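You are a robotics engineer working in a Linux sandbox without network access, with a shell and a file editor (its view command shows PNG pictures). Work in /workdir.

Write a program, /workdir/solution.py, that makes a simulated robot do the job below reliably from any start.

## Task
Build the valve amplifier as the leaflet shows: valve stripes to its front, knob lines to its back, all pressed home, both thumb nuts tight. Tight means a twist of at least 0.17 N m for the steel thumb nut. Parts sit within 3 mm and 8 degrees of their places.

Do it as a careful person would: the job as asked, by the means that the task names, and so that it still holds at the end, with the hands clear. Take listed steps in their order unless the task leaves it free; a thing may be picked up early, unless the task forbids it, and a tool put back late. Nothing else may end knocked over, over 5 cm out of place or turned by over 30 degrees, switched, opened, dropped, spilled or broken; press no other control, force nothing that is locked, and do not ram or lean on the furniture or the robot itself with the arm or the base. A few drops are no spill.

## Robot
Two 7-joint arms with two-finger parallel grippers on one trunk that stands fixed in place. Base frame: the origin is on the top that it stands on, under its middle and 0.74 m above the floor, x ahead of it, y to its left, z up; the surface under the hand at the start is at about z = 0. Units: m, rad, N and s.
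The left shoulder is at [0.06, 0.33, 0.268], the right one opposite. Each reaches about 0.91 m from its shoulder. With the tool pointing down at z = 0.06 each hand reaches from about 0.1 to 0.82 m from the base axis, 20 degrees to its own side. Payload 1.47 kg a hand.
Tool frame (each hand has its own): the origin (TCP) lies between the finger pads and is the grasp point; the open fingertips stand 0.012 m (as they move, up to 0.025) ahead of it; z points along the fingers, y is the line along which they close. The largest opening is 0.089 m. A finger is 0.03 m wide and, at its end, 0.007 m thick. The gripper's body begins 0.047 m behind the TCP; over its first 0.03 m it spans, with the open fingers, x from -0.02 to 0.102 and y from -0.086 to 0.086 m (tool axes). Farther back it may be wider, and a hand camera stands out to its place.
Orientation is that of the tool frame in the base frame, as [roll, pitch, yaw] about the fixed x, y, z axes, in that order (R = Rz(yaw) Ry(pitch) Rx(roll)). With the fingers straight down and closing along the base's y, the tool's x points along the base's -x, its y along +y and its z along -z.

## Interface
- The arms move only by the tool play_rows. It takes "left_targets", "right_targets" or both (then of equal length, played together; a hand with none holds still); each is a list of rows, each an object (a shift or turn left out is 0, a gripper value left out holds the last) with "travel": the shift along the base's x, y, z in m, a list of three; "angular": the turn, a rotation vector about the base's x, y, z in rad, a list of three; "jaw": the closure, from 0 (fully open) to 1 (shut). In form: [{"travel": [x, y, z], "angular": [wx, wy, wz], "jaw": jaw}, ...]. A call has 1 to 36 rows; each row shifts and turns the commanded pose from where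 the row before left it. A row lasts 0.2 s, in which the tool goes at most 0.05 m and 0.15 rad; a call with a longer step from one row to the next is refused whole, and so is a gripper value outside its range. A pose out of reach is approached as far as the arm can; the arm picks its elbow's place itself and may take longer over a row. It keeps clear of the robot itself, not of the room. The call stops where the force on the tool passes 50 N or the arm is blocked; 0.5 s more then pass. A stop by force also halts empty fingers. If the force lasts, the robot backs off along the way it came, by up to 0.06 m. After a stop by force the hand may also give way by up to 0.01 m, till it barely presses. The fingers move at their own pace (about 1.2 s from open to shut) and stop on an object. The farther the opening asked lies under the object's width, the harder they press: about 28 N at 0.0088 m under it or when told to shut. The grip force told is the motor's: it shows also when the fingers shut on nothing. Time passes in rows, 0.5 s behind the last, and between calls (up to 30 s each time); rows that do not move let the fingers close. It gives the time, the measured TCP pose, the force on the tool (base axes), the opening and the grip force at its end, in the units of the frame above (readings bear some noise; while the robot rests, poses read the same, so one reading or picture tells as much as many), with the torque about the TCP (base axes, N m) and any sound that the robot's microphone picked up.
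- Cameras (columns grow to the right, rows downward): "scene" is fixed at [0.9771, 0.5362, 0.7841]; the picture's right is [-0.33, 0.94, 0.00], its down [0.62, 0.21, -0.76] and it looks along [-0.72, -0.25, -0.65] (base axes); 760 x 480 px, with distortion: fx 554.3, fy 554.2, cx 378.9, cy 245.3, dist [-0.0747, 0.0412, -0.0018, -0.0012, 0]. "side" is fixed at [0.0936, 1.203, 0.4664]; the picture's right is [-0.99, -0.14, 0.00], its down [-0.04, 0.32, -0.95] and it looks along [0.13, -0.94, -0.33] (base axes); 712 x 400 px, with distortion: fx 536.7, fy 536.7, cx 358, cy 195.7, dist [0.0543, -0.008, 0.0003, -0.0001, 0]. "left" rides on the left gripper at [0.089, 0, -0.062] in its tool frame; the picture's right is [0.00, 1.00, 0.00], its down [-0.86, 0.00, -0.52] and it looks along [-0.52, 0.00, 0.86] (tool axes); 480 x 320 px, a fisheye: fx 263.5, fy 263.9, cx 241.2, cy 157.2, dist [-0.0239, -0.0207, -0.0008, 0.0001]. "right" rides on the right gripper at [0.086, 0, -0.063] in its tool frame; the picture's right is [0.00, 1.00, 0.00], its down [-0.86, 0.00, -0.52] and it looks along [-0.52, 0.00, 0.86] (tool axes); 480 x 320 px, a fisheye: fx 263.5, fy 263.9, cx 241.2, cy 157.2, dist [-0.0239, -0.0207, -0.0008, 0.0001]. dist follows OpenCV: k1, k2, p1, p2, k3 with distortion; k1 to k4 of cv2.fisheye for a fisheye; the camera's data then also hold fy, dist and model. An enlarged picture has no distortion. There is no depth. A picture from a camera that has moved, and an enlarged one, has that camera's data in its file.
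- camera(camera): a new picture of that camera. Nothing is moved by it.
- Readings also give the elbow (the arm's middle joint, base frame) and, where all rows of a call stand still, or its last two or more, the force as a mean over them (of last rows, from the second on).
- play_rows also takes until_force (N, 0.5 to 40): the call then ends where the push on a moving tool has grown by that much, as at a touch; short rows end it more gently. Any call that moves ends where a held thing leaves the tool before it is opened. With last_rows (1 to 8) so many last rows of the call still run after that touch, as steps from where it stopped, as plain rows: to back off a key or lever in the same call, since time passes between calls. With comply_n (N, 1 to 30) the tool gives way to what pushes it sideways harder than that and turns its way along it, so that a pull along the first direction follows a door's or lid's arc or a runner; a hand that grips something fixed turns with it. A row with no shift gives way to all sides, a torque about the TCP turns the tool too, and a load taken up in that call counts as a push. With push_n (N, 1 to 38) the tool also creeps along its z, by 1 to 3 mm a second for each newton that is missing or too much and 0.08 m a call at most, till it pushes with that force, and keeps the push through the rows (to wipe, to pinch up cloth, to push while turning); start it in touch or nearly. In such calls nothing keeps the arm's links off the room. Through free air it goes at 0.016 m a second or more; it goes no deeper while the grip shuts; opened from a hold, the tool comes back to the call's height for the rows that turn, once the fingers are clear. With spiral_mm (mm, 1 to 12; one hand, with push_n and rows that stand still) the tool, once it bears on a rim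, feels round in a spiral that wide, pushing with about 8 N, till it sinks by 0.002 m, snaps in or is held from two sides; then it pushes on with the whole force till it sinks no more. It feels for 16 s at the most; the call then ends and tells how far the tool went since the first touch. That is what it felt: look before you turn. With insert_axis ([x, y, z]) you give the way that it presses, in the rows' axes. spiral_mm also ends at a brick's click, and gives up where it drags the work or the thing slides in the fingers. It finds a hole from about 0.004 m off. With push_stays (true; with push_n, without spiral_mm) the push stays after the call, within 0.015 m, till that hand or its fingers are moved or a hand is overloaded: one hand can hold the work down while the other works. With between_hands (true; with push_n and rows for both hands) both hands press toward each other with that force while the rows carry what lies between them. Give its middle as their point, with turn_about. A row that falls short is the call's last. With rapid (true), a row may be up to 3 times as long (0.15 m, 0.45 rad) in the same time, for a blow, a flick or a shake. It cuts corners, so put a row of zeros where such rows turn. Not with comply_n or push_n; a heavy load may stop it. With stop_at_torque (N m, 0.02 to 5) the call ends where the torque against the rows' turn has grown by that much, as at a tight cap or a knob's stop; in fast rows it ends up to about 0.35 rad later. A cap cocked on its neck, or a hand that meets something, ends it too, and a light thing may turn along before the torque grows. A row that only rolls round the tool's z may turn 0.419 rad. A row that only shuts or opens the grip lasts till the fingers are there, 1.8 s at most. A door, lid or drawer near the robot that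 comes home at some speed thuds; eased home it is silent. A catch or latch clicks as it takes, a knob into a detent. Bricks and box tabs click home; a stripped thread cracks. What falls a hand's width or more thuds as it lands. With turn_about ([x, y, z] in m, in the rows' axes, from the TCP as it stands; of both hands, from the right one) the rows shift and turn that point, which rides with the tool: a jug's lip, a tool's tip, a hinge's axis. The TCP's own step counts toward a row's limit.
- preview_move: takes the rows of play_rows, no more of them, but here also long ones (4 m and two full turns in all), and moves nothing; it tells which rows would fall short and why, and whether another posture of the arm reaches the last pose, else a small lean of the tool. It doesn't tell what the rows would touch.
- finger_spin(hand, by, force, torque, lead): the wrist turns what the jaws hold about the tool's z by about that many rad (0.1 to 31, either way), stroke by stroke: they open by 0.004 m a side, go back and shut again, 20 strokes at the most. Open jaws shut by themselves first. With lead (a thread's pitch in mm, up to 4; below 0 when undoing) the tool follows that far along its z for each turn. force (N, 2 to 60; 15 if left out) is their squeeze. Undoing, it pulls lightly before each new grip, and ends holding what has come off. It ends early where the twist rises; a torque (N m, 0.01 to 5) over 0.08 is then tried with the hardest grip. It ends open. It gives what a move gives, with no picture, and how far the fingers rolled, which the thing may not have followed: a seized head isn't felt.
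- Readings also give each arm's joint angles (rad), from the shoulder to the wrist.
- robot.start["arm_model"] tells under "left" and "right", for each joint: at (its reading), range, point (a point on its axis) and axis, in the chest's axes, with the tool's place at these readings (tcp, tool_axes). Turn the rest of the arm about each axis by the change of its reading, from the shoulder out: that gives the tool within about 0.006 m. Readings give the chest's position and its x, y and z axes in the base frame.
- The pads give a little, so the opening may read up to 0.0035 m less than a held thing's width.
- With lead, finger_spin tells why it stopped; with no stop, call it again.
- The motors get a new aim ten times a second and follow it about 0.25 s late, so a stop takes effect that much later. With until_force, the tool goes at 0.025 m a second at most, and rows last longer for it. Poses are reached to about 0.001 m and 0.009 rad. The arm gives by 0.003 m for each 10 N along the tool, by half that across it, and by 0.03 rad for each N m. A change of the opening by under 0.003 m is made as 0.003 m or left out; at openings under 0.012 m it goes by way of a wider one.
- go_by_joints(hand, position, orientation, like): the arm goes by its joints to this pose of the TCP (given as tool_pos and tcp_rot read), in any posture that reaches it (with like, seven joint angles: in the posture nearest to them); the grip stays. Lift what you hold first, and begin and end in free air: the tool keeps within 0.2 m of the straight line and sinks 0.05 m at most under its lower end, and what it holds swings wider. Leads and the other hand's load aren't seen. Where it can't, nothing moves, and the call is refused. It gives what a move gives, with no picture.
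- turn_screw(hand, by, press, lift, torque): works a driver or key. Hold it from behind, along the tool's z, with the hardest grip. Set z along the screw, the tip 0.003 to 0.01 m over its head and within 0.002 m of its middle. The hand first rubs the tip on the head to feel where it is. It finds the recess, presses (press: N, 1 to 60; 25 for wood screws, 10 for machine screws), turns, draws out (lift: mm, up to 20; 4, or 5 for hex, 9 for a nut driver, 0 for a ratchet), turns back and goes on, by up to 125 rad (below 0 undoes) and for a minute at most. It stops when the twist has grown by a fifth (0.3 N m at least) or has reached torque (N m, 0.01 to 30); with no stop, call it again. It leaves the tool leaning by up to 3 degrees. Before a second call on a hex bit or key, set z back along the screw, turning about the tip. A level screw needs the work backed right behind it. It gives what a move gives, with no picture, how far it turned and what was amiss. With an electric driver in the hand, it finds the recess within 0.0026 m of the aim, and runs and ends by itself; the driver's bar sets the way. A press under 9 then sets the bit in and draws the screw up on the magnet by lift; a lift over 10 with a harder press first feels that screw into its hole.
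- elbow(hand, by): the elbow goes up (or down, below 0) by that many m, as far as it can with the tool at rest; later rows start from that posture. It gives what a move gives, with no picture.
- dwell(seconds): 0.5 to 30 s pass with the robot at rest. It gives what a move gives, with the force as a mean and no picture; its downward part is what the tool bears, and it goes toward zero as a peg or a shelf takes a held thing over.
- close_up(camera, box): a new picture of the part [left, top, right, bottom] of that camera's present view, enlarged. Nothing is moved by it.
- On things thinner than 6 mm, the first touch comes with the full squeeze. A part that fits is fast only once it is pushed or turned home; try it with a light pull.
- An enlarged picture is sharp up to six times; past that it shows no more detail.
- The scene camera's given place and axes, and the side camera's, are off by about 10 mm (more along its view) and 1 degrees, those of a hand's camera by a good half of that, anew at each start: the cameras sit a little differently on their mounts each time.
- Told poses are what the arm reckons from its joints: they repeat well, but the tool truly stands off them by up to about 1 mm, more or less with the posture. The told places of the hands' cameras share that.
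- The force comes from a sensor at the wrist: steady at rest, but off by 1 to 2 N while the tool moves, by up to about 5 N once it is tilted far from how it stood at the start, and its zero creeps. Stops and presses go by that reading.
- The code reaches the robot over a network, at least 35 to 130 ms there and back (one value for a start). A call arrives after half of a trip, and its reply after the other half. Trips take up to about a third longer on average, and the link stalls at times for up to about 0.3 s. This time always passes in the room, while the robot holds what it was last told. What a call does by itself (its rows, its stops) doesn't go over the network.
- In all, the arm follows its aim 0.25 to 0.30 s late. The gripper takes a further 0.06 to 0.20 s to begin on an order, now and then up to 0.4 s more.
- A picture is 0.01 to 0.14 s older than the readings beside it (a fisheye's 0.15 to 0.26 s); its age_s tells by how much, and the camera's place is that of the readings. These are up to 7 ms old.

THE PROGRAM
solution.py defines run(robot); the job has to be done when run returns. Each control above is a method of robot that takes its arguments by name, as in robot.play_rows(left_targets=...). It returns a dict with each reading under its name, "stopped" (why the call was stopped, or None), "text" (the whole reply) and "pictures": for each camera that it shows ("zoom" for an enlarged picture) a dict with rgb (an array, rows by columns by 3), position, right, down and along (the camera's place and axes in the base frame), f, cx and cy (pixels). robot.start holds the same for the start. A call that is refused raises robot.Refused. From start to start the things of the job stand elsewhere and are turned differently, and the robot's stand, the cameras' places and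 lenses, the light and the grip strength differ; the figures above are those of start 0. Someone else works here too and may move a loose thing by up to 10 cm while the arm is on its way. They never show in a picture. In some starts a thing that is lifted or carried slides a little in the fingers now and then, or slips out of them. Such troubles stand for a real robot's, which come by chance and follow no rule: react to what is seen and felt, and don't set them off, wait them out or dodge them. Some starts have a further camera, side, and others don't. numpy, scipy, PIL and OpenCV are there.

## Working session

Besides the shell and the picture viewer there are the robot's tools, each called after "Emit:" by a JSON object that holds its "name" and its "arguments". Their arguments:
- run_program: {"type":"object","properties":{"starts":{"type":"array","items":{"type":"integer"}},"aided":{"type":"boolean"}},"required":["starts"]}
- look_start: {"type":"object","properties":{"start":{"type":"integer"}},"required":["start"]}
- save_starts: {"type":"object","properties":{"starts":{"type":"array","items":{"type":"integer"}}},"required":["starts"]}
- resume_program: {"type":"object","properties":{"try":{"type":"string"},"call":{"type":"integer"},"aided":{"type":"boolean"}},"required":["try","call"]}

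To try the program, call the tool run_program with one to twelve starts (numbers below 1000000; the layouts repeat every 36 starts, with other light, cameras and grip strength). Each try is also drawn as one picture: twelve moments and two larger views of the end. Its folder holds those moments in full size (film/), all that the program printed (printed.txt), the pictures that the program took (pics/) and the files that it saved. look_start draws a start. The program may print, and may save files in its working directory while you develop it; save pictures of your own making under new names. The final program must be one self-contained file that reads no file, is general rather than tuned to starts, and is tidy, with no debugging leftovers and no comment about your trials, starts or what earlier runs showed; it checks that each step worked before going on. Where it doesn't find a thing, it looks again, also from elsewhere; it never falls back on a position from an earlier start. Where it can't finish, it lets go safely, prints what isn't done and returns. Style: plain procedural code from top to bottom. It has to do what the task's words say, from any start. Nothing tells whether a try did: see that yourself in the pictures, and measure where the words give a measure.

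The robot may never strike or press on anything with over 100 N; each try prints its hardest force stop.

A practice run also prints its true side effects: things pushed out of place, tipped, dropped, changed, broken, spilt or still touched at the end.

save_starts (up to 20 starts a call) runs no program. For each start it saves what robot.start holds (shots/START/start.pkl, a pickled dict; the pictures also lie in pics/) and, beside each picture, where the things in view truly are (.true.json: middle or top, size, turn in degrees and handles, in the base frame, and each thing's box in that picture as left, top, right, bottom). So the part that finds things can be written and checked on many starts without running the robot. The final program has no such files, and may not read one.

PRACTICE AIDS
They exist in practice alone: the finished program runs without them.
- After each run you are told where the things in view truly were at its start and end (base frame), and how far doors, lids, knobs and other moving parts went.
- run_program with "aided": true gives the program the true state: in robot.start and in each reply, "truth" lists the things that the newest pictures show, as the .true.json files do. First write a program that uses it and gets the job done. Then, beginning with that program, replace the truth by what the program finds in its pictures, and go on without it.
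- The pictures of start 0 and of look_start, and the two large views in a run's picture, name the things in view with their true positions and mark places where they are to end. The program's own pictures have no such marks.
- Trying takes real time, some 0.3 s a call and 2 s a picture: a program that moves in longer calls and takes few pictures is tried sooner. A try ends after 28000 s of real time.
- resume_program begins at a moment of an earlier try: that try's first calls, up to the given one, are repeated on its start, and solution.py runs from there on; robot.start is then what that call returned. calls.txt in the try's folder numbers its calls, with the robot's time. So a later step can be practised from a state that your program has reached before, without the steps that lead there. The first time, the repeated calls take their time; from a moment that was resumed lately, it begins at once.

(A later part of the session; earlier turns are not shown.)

```bash
cd /workdir; ls runs; ls runs/013_start40 | head; cut -c1-260 runs/013_start40/log.txt | tail -50
```

```text
003_start1
004_start1
005_start1
006_start1
007_start1
008_start1
009_start1
010_start1
011_start1
012_start1
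013_start40
013_start41
calls.txt
film
film.png
log.txt
pics
pics.pkl
printed.txt
solution.py
start.pkl
[51s c45]  . calibrate/travel l [0.2822, 0.1743, 0.2506] F [0.1, 0.0, 0.0] w 0.0888 q3,7 0.054 2.19
[52s c46]  . calibrate/rest l [0.2823, 0.1743, 0.2507] F [0.2, -0.1, 0.0] w 0.0888 q3,7 0.054 2.19
[57s c48]  . calibrate/travel l [0.2453, 0.233, 0.2504] F [0.2, -0.3, -0.1] w 0.0888 q3,7 -0.389 0.415
[58s c49]  . calibrate/rest l [0.2452, 0.233, 0.2504] F [0.2, -0.1, 0.1] w 0.0888 q3,7 -0.391 0.414
[59s c51]  . swing/rise l [0.2447, 0.2329, 0.3009] F [0.1, -0.5, 0.0] w 0.0888 q3,7 -0.346 0.415
[62s c52]  . park/swing l [0.1823, 0.6039, 0.3481] F [0.4, 0.1, 0.2] w 0.0888 q3,7 -0.007 -0.003
[66s c53]  . travel/swing r [0.2562, 0.2459, 0.3198] F [0.0, -0.2, -0.3] w 0.0888 q3,7 0.058 2.173
[68s c54]  . calibrate/travel r [0.257, 0.2458, 0.2499] F [0.0, -0.2, 0.0] w 0.0888 q3,7 0.014 2.161
[69s c55]  . calibrate/rest r [0.257, 0.2458, 0.2501] F [0.0, -0.2, -0.1] w 0.0888 q3,7 0.014 2.161
[72s c57]  . calibrate/travel r [0.2814, 0.2139, 0.1398] F [0.0, -0.2, -0.1] w 0.0888 q3,7 0.005 2.103
[72s c58]  . calibrate/rest r [0.2813, 0.2139, 0.14] F [0.1, -0.3, -0.1] w 0.0888 q3,7 0.005 2.103
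[77s c60]  . calibrate/travel r [0.2812, 0.2139, 0.1401] F [0.0, -0.3, -0.1] w 0.0888 q3,7 0.363 0.127
[78s c61]  . calibrate/rest r [0.2812, 0.2139, 0.1401] F [0.1, -0.2, -0.1] w 0.0888 q3,7 0.363 0.127
[82s c63]  . calibrate/travel r [0.2812, 0.2142, 0.1403] F [0.1, -0.2, -0.2] w 0.0888 q3,7 0.731 -1.824
[83s c64]  . calibrate/rest r [0.2813, 0.2142, 0.1402] F [0.1, -0.2, -0.2] w 0.0888 q3,7 0.731 -1.824
[86s c66]  . calibrate/travel r [0.3209, 0.2195, 0.2501] F [0.0, -0.2, -0.3] w 0.0888 q3,7 0.749 -1.936
[87s c67]  . calibrate/rest r [0.3207, 0.2194, 0.2499] F [0.0, -0.2, -0.1] w 0.0888 q3,7 0.749 -1.936
[91s c69]  . calibrate/travel r [0.2667, 0.1759, 0.2504] F [0.0, -0.2, -0.2] w 0.0888 q3,7 0.49 0.089
[92s c70]  . calibrate/rest r [0.2666, 0.1759, 0.2502] F [-0.1, -0.2, -0.2] w 0.0888 q3,7 0.49 0.089
[92s c71] choose knob 2.3573 left -1.2217 -0.6109 0.0297 0.0075 0.0 0.5717
[94s c72]  . swing/rise r [0.2671, 0.176, 0.3003] F [0.0, -0.3, -0.4] w 0.0888 q3,7 0.496 0.08
[97s c73]  . park/swing r [0.1816, -0.6041, 0.3477] F [0.0, -0.4, -0.1] w 0.0888 q3,7 -0.009 0.0
[100s c74]  . travel/swing l [0.2955, -0.0333, 0.3202] F [0.2, 0.1, 0.1] w 0.0888 q3,7 0.044 -0.234
[103s c75]  . do/travel l [0.2965, -0.0327, 0.0831] F [0.4, -0.1, 0.1] w 0.0411 q3,7 0.079 -0.209
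[106s c77]  . do/feel_along l [0.2959, -0.0324, 0.0368] F [0.4, 0.1, 0.3] w 0.0411 q3,7 0.077 -0.194
[108s c78]  . do/set_fingers l [0.2959, -0.0325, 0.0367] F [0.5, 0.0, 0.4] w 0.0219 q3,7 0.077 -0.194
[109s c79]  . do/rise l [0.2962, -0.0325, 0.0616] F [0.7, 0.1, 0.3] w 0.0219 q3,7 0.086 -0.202
[114s c80]  . do/travel l [0.2291, 0.3238, 0.1148] F [0.4, 0.1, 0.3] w 0.0219 q3,7 -0.424 -0.25
[114s c82] INHAND GAIN knob [-0.5892, -0.2386, 0.1029] tilt 0 yaw -0.0083 
[116s c83]  . do l [0.2287, 0.323, 0.099] F [0.6, 0.0, 0.4] w 0.0219 q3,7 -0.707 -0.059
[118s c84]  . do/feel_along l [0.2288, 0.3228, 0.094] F [0.2, -0.1, 0.7] w 0.0219 q3,7 -0.808 0.003 stopped in row 6 (left hand): the force on the tool changed by as much as was asked; the commanded pose now li
[121s c85]  . do l [0.2288, 0.3246, 0.083] F [0.7, 0.5, 0.6] w 0.0219 q3,7 -0.934 0.056 the left tool went since the first touch: [-0.0003, 0.0015, -0.011] heard: snap stopped in row 8 (left hand): it sank and bears again, or is held from two sides; the comman
[121s c85] RESULT GAIN knob True -0.001
[122s c86]  . do/set_fingers l [0.2288, 0.3246, 0.0829] F [0.7, 0.2, 0.1] w 0.0312 q3,7 -0.922 0.047
[123s c87]  . do/rise l [0.2285, 0.3245, 0.1231] F [0.8, 0.1, 0.3] w 0.0312 q3,7 -0.757 0.063
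[124s c88]  . do/rest l [0.2284, 0.3244, 0.1229] F [0.6, -0.1, 0.1] w 0.0312 q3,7 -0.759 0.063
[124s c89] SEATED GAIN knob [0.6999, 1.9921, 0.0] 0 0.0
[124s c89] choose knob 1.7845 right 0.0 -0.6109 0.0139 0.0075 0.0 0.0618
[126s c90]  . swing/rise l [0.2289, 0.324, 0.2997] F [0.5, 0.2, 0.2] w 0.0312 q3,7 -0.396 0.105
[130s c91]  . park/swing l [0.1827, 0.6042, 0.3481] F [0.4, 0.2, 0.2] w 0.0312 q3,7 -0.002 0.002
[133s c92]  . travel/swing r [0.2159, -0.0329, 0.3196] F [0.0, -0.4, -0.3] w 0.0888 q3,7 0.007 1.086
[136s c93]  . do/travel r [0.2157, -0.0325, 0.0834] F [0.0, -0.4, -0.3] w 0.0417 q3,7 0.066 1.077
[139s c95]  . do/feel_along r [0.2158, -0.0327, 0.0381] F [0.0, -0.5, -0.2] w 0.0417 q3,7 0.075 1.091
[140s c96]  . do/set_fingers r [0.2158, -0.0328, 0.0382] F [0.2, -0.5, -0.2] w 0.0219 q3,7 0.075 1.091
[142s c97]  . do/rise r [0.2158, -0.0325, 0.0635] F [0.2, -0.2, -0.2] w 0.0219 q3,7 0.079 1.08
[144s c98]  . do/travel r [0.2226, 0.2283, 0.1301] F [0.0, -0.3, -0.4] w 0.0219 q3,7 0.133 1.859
[144s c98] SETBACK TONE knob the right hand fell short
[144s c99] TRUTH [('knob', [0.222, 0.228, 0.11], 0), ('knob', [0.215, -0.093, 0.018], 0), ('knob', [0.229, 0.325, 0.064], 0)]
[145s c100]  . rise r [0.2224, 0.2279, 0.1305] F [0.2, -0.5, -0.3] w 0.0219 q3,7 0.133 1.857
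[145s c100] END cpu 1.9607 real 224.3953
```

```bash
cd /workdir; cut -c1-260 runs/013_start41/log.txt | grep -v '^\[[0-9]*s c[0-9]*\]  \.' ; cut -c1-260 runs/013_start41/log.txt | tail -14
```

```text
[86s c69] choose knob 1.3607 right 2.1118 2.9671 0.0166 0.0075 0.0 0.0
[101s c77] INHAND GAIN knob [-0.1842, -0.8272, 0.0983] tilt 0 yaw -0.3318 
[113s c80] RESULT GAIN knob True -0.0007
[117s c84] SEATED GAIN knob [0.1175, 1.3462, 0.0] 0 -1.0
[117s c84] choose knob 1.5187 right 1.1519 0.8727 0.0132 0.0075 0.0 0.0
[131s c92] INHAND TONE knob [0.662, 0.5281, -0.1959] tilt 0 yaw -0.1864 
[138s c95] RESULT TONE knob True 0.0002
[141s c97] SETBACK TONE knob the right hand fell short
[141s c98] TRUTH [('knob', [0.261, -0.019, 0.064], 0), ('knob', [0.283, -0.344, 0.018], 0), ('knob', [0.252, 0.033, 0.064], 0)]
[144s c101] choose knob 1.4085 right 1.6406 2.9671 0.0199 0.0075 0.0 0.0
[151s c106] MOVED VOLUME knob [0.283, -0.344, 0.009] [([0.34, -0.289, 0.009], 0)]
[151s c106] choose knob 1.4476 right -2.2515 -0.8727 0.0126 0.0075 0.0 0.0
[170s c114] INHAND VOLUME knob [0.1755, 1.6056, -0.8984] tilt 0 yaw 1.9895 
[177s c117] RESULT VOLUME knob True -0.001
[180s c119] SETBACK VOLUME knob the right hand fell short
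[180s c120] TRUTH [('knob', [0.261, -0.019, 0.064], 0), ('knob', [0.27, -0.071, 0.064], 0), ('knob', [0.252, 0.033, 0.064], 0)]
[184s c123] choose cap 1.8124 right 2.2864 2.9671 0.0221 0.006 0.0 0.0
[200s c131] INHAND lamp cap [0.0001, -0.531, -0.5006] tilt 0 yaw 0.3261 
[206s c134] RESULT lamp cap True -0.0028
[210s c138] SEATED lamp cap [-0.4865, 0.5812, 0.0] 0 27.0
[210s c138] choose short 2.7049 right 2.3736 2.0944 0.0126 0.0062 0.0 0.0
[213s c139] SETBACK first short valve the right hand fell short
[213s c140] TRUTH [('short', [0.261, 0.22, 0.047], 0), ('short', [0.334, 0.312, 0.047], 0)]
[214s c141] END cpu 2.9831 real 408.394
[202s c132]  . do r [0.2854, -0.1466, 0.0951] F [0.1, 0.7, 0.2] w 0.0205 q3,7 -0.661 -1.983
[204s c133]  . do/feel_along r [0.2851, -0.1465, 0.0893] F [-0.3, 0.0, 0.6] w 0.0205 q3,7 -0.668 -1.984 stopped in row 6 (right hand): the force on the tool changed by as much as was asked; the commanded pose now l
[206s c134]  . do r [0.284, -0.1474, 0.0797] F [0.3, 1.3, 1.1] w 0.0205 q3,7 -0.677 -1.993 the right tool went since the first touch: [-0.0012, -0.001, -0.0092] heard: snap stopped in row 8 (right hand): it sank and bears again, or is held from two sides; the 
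[206s c134] RESULT lamp cap True -0.0028
[208s c135]  . do/set_fingers r [0.284, -0.1474, 0.0796] F [0.2, 0.6, 0.1] w 0.0297 q3,7 -0.677 -1.993
[209s c136]  . do/rise r [0.284, -0.1475, 0.1231] F [0.2, 0.3, -0.1] w 0.0297 q3,7 -0.606 -1.979
[210s c137]  . do/rest r [0.2841, -0.1475, 0.1231] F [0.5, 0.6, -0.1] w 0.0297 q3,7 -0.606 -1.981
[210s c138] SEATED lamp cap [-0.4865, 0.5812, 0.0] 0 27.0
[210s c138] choose short 2.7049 right 2.3736 2.0944 0.0126 0.0062 0.0 0.0
[213s c139]  . do/travel r [0.2629, 0.178, 0.2083] F [0.4, 0.3, -0.5] w 0.0475 q3,7 -0.354 -1.328
[213s c139] SETBACK first short valve the right hand fell short
[213s c140] TRUTH [('short', [0.261, 0.22, 0.047], 0), ('short', [0.334, 0.312, 0.047], 0)]
[214s c141]  . rise r [0.2628, 0.1778, 0.2125] F [0.2, 0.5, -0.2] w 0.0475 q3,7 -0.353 -1.326
[214s c141] END cpu 2.9831 real 408.394
```

```bash
cd /workdir; sed -n 95,101p runs/013_start40/calls.txt | cut -c1-600; grep -n 'c9[4-9]\]' runs/013_start41/log.txt | cut -c1-300;  sed -n 136,142p runs/013_start41/calls.txt | cut -c1-400
```

```text
95 138.7 s play_rows
96 140.2 s play_rows
97 141.6 s play_rows
98 144.2 s play_rows
99 144.3 s camera
100 145.2 s play_rows
61:[136s c94]  . do/feel_along r [0.2604, -0.0196, 0.0846] F [0.3, 0.7, 0.8] w 0.0215 q3,7 0.08 0.12 stopped in row 13 (right hand): the force on the tool changed by as much as was asked; the commanded pose now 
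62:[138s c95]  . do r [0.2603, -0.0194, 0.0832] F [-6.2, -9.0, 26.4] w 0.0215 q3,7 0.082 0.117 heard: snap
63:[138s c95] RESULT TONE knob True 0.0002
64:[140s c96]  . do/set_fingers r [0.2602, -0.0195, 0.0832] F [0.3, 0.4, 0.1] w 0.0307 q3,7 0.082 0.117
65:[141s c97]  . do/rise r [0.2602, -0.0199, 0.1127] F [0.5, 0.3, -0.1] w 0.0307 q3,7 0.084 0.108
66:[141s c97] SETBACK TONE knob the right hand fell short
67:[141s c98] TRUTH [('knob', [0.261, -0.019, 0.064], 0), ('knob', [0.283, -0.344, 0.018], 0), ('knob', [0.252, 0.033, 0.064], 0)]
68:[143s c99]  . rise r [0.2604, -0.0208, 0.2998] F [0.4, 0.9, 0.2] w 0.0307 q3,7 0.086 0.093
136 208.9 s play_rows
137 209.9 s play_rows
138 210.0 s close_up
139 213.2 s play_rows
140 213.3 s camera
141 214.1 s play_rows
```

View /workdir/runs/013_start40/film.png

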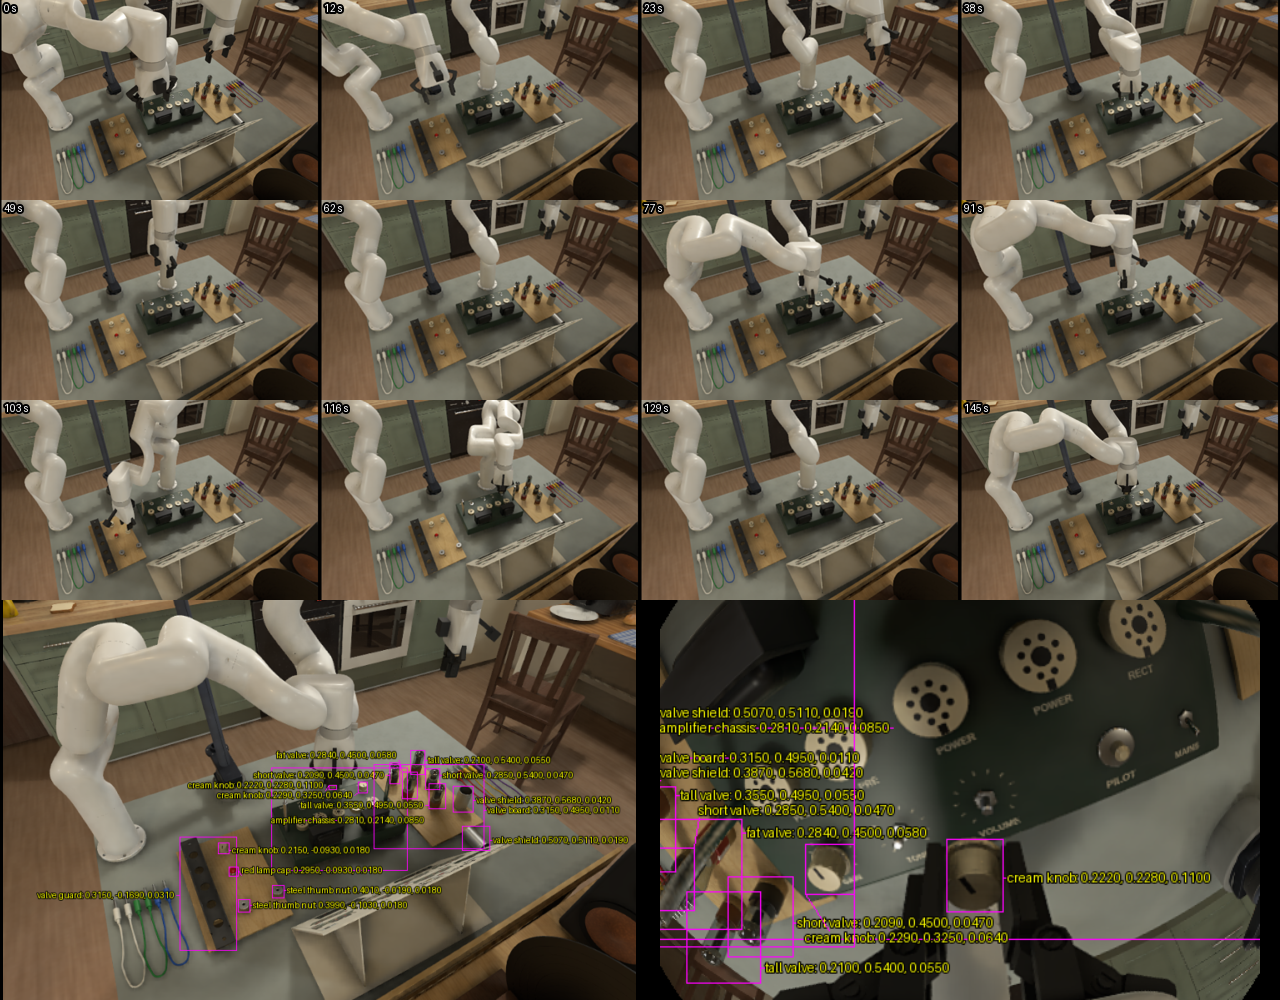

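```bash
cd /workdir; cat src/a_core.py > solution.py; cat >> solution.py <<'EOF'

def run(robot):
    print(robot.start['text'][-1500:])
    print({k: v for k, v in robot.start.items() if k not in ('text', 'pictures', 'arm_model', 'truth')})
    for rows in ([{'travel': [0, 0, .02]}] * 5, [{'travel': [0, .01, 0]}] * 5, [{'travel': [0, -.01, 0]}] * 5, [{'travel': [.01, 0, 0]}] * 5):
        r = robot.preview_move(right_targets=rows); print(rows[0], {k: v for k, v in r.items() if k != 'pictures'})
    r = robot.play_rows(right_targets=[{'travel': [0, 0, .02]}] * 5); print(r['text'])
EOF
```

```text
(no output)
```

Emit:
{"name": "resume_program", "arguments": {"try": "013_start40", "call": 98}}

```text
start 40: the program ran to its end; ended at 145 s after 5 calls; force stops 0; side effects: va knob0 is still touched; picture: runs/014_start40/film.png
truly, at the start (base frame, m): amplifier chassis middle [0.281, 0.214, 0.085], turned -95.0 degrees; valve shield middle [0.387, 0.568, 0.042], turned 88.0 degrees; valve shield middle [0.507, 0.511, 0.019], turned -93.0 degrees; valve guard middle [0.315, -0.169, 0.031], turned 0.0 degrees; short valve middle [0.209, 0.45, 0.047], turned -65.0 degrees; short valve middle [0.285, 0.54, 0.047], turned -120.0 degrees; tall valve middle [0.21, 0.54, 0.055], turned -80.0 degrees; tall valve middle [0.355, 0.495, 0.055], turned -105.0 degrees; fat valve middle [0.284, 0.45, 0.058], turned -55.0 degrees; cream knob middle [0.216, -0.033, 0.018], turned -60.0 degrees; cream knob middle [0.215, -0.093, 0.018], turned -110.0 degrees; cream knob middle [0.296, -0.033, 0.018], turned -130.0 degrees; red lamp cap middle [0.295, -0.093, 0.018], turned -90.0 degrees; steel thumb nut middle [0.401, -0.019, 0.018], turned -126.0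 degrees; steel thumb nut middle [0.399, -0.103, 0.018], turned 4.0 degrees; amplifier leaflet middle [0.596, 0.178, 0.133], turned -92.0 degrees
truly, at the end (base frame, m): amplifier chassis middle [0.281, 0.214, 0.085], turned -95.0 degrees; valve shield middle [0.387, 0.568, 0.042], turned 88.0 degrees; valve shield middle [0.507, 0.511, 0.019], turned -93.0 degrees; valve guard middle [0.315, -0.169, 0.031], turned 0.0 degrees; short valve middle [0.209, 0.45, 0.047], turned -65.0 degrees; short valve middle [0.285, 0.54, 0.047], turned -120.0 degrees; tall valve middle [0.21, 0.54, 0.055], turned -80.0 degrees; tall valve middle [0.355, 0.495, 0.055], turned -105.0 degrees; fat valve middle [0.284, 0.45, 0.058], turned -55.0 degrees; cream knob middle [0.222, 0.228, 0.11], turned -90.0 degrees; cream knob middle [0.215, -0.093, 0.018], turned -110.0 degrees; cream knob middle [0.229, 0.325, 0.064], turned -95.0 degrees; red lamp cap middle [0.295, -0.093, 0.018], turned -90.0 degrees; steel thumb nut middle [0.401, -0.019, 0.018], turned -126.0 degrees; steel thumb nut middle [0.399, -0.103, 0.018], turned 4.0 degrees; valve board middle [0.315, 0.495, 0.011], turned -90.0 degrees
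e arm would meet the other arm; short by 0.022 m and 0.035 rad)', "right joints allow a turn about the tool's z of": [0.175, 0.0], 'chest position': [-0.0001, 0.0001, 0.2678], 'chest axes': [[1.0, 0.0001, 0.0], [-0.0001, 1.0, 0.0], [0.0, 0.0, 1.0]]}
{'travel': [0, 0, 0.02]} {'stopped': None, 'text': 'right hand would fall short: row 1, 2, 3, 4, 5 (row 1: the arm would meet the other arm; short by 0.02 m and 0.0 rad; no clear posture reaches the last pose from here; it does with the tool turned by [-0.07, 0.244, 0.0] rad about the base axes)', 'right hand would fall short': 'row 1, 2, 3, 4, 5 (row 1: the arm would meet the other arm; short by 0.02 m and 0.0 rad; no clear posture reaches the last pose from here; it does with the tool turned by [-0.07, 0.244, 0.0] rad about the base axes)'}
{'travel': [0, 0.01, 0]} {'stopped': None, 'text': 'right hand would fall short: row 1, 2, 3, 4, 5 (row 1: the arm would meet the other arm; short by 0.01 m and 0.0 rad; no clear posture reaches the last pose from here; it does with the tool turned by [-0.07, 0.244, 0.0] rad about the base axes)', 'right hand would fall short': 'row 1, 2, 3, 4, 5 (row 1: the arm would meet the other arm; short by 0.01 m and 0.0 rad; no clear posture reaches the last pose from here; it does with the tool turned by [-0.07, 0.244, 0.0] rad about the base axes)'}
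{'travel': [0, -0.01, 0]} {'stopped': None, 'text': 'every row is in reach', 'every row is in reach': ''}
{'travel': [0.01, 0, 0]} {'stopped': None, 'text': 'every row is in reach', 'every row is in reach': ''}
time_s: 145.4
left_tool_pos: [0.1825, 0.604, 0.348]
left_tcp_rot: [3.141, -0.002, 1.15]
left_wrist_force: [0.4, 0.3, 0.3]
left_wrist_torque: [-0.04, 0.06, 0.0]
left_gripper_width: 0.0312
left_finger_force: 0.1
left_joint angles: [-1.145, -0.602, -0.003, 2.238, -0.003, 1.506, 0.002]
left_elbow: [0.0089, 0.2179, 0.5388]
right_tool_pos: [0.2223, 0.2277, 0.1306]
right_tcp_rot: [3.14, -0.007, -0.517]
right_wrist_force: [0.2, -0.5, -0.2]
right_wrist_torque: [0.07, 0.04, -0.02]
right_gripper_width: 0.0219
right_finger_force: 27.7
right_joint angles: [1.178, 0.471, 0.133, 1.698, -0.079, 0.981, 1.857]
right_elbow: [0.122, -0.1611, 0.505]
right hand out of reach, approached as far as the arm can: row 1 (row 1: the arm would meet the other arm; short by 0.02 m and 0.0 rad)
right joints allow a turn about the tool's z of: [0.175, 0.0]
chest position: [-0.0001, 0.0001, 0.2678]
chest axes: [[1.0, 0.0, 0.0], [0.0, 1.0, 0.0], [0.0, 0.0, 1.0]]
```

```bash
cd /workdir; cat mont.py; cat > data.py <<'EOF'
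import pickle, glob, cv2, numpy as np
def load(run, pred=None):
    out = []
    with open(f'/workdir/runs/{run}/pics.pkl', 'rb') as f:
        while True:
            try: d = pickle.load(f)
            except Exception: break
            if pred is None or pred(d):
                d['rgb'] = cv2.imdecode(d['rgb'], 1); d['run'] = run; out.append(d)
    return out
def start(run): return pickle.load(open(f'/workdir/runs/{run}/start.pkl', 'rb'))
def sheet(imgs, cols, w, out='/workdir/v/a.png', labels=None):
    T = []
    for i, im in enumerate(imgs):
        im = cv2.resize(im, (w, int(round(w * im.shape[0] / im.shape[1]))), interpolation=cv2.INTER_AREA if im.shape[1] > w else cv2.INTER_CUBIC)
        if labels is not None:
            im = im.copy()
            for j, l in enumerate(str(labels[i]).split('\n')):
                cv2.putText(im, l, (2, 11 + 12 * j), 0, .38, (0, 0, 0), 3); cv2.putText(im, l, (2, 11 + 12 * j), 0, .38, (255, 255, 0), 1)
        T.append(im)
    h = max(t.shape[0] for t in T); rows = (len(T) + cols - 1) // cols
    M = np.zeros((rows * h, cols * w, 3), np.uint8)
    for i, t in enumerate(T): M[i // cols * h:i // cols * h + t.shape[0], i % cols * w:i % cols * w + w] = t
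    cv2.imwrite(out, M[..., ::-1])
EOF
python3 -c "
from data import *
V=load('013_start40', lambda d: d['tag']=='survey')
sheet([v['rgb'] for v in V[5:]],5,380)
import pickle
for s in range(36):
    d=pickle.load(open(f'shots/{s}/start.pkl','rb')); print(s,np.round(d['left_tool_pos'],2),np.round(d['right_tool_pos'],2),end=' | ')
"
```

```text
import cv2,sys,numpy as np
def mont(files,out,cols=3,size=None,label=False):
    ims=[cv2.imread(f) if isinstance(f,str) else f for f in files]
    H=max(i.shape[0] for i in ims);W=max(i.shape[1] for i in ims)
    if size: 
        s=size/W; ims=[cv2.resize(i,None,fx=s,fy=s,interpolation=cv2.INTER_AREA if s<1 else cv2.INTER_CUBIC) for i in ims]
        H=max(i.shape[0] for i in ims);W=max(i.shape[1] for i in ims)
    rows=-(-len(ims)//cols)
    o=np.zeros((rows*H,cols*W,3),np.uint8)
    for k,i in enumerate(ims):
        o[k//cols*H:k//cols*H+i.shape[0],k%cols*W:k%cols*W+i.shape[1]]=i
        if label and isinstance(files[k],str): cv2.putText(o,files[k].split('/')[-1][:-4],(k%cols*W+3,k//cols*H+12),0,0.45,(0,255,255),1)
    cv2.imwrite(out,o)
if __name__=='__main__':
    mont(sys.argv[3:],'v/a.png',int(sys.argv[1]),int(sys.argv[2]) or None,True)
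0 [0.11 0.73 0.27] [0.46 0.01 0.3 ] | 1 [0.38 0.36 0.34] [0.46 0.02 0.3 ] | 2 [0.32 0.34 0.37] [ 0.46 -0.02  0.35] | 3 [0.47 0.35 0.29] [ 0.46 -0.01  0.31] | 4 [0.39 0.41 0.27] [ 0.51 -0.04  0.28] | 5 [0.46 0.   0.37] [ 0.41 -0.49  0.28] | 6 [0.39 0.41 0.32] [0.46 0.02 0.29] | 7 [0.34 0.32 0.37] [0.46 0.02 0.35] | 8 [0.11 0.73 0.37] [0.39 0.04 0.32] | 9 [0.36 0.29 0.34] [0.46 0.02 0.28] | 10 [0.43 0.42 0.28] [ 0.39 -0.04  0.33] | 11 [0.35 0.42 0.37] [0.46 0.   0.28] | 12 [0.13 0.72 0.31] [ 0.39 -0.06  0.29] | 13 [0.43 0.48 0.33] [ 0.39 -0.03  0.29] | 14 [0.12 0.73 0.3 ] [ 0.46 -0.01  0.27] | 15 [0.46 0.02 0.33] [ 0.4  -0.47  0.35] | 16 [0.11 0.73 0.27] [ 0.51 -0.    0.28] | 17 [0.39 0.39 0.32] [ 0.39 -0.04  0.33] | 18 [0.37 0.34 0.31] [0.46 0.03 0.33] | 19 [0.1  0.73 0.34] [ 0.39 -0.03  0.29] | 20 [0.39 0.39 0.3 ] [ 0.46 -0.03  0.37] | 21 [0.12 0.73 0.32] [ 0.39 -0.04  0.31] | 22 [0.4  0.34 0.31] [ 0.49 -0.02  0.35] | 23 [0.11 0.73 0.34] [ 0.39 -0.04  0.33] | 24 [0.4  0.44 0.28] [0.46 0.02 0.33] | 25 [0.4  0.5  0.33] [0.46 0.01 0.36] | 26 [0.37 0.38 0.36] [ 0.46 -0.    0.32] | 27 [0.39 0.51 0.3 ] [ 0.39 -0.03  0.34] | 28 [0.43 0.45 0.32] [ 0.32 -0.03  0.37] | 29 [0.39 0.36 0.29] [0.39 0.01 0.37] | 30 [0.1  0.73 0.3 ] [0.46 0.   0.32] | 31 [0.11 0.73 0.31] [ 0.51 -0.05  0.27] | 32 [0.4 0.4 0.3] [0.46 0.02 0.28] | 33 [0.36 0.4  0.34] [ 0.51 -0.02  0.34] | 34 [0.38 0.37 0.32] [0.39 0.03 0.33] | 35 [0.45 0.36 0.29] [0.46 0.01 0.36] | 
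```

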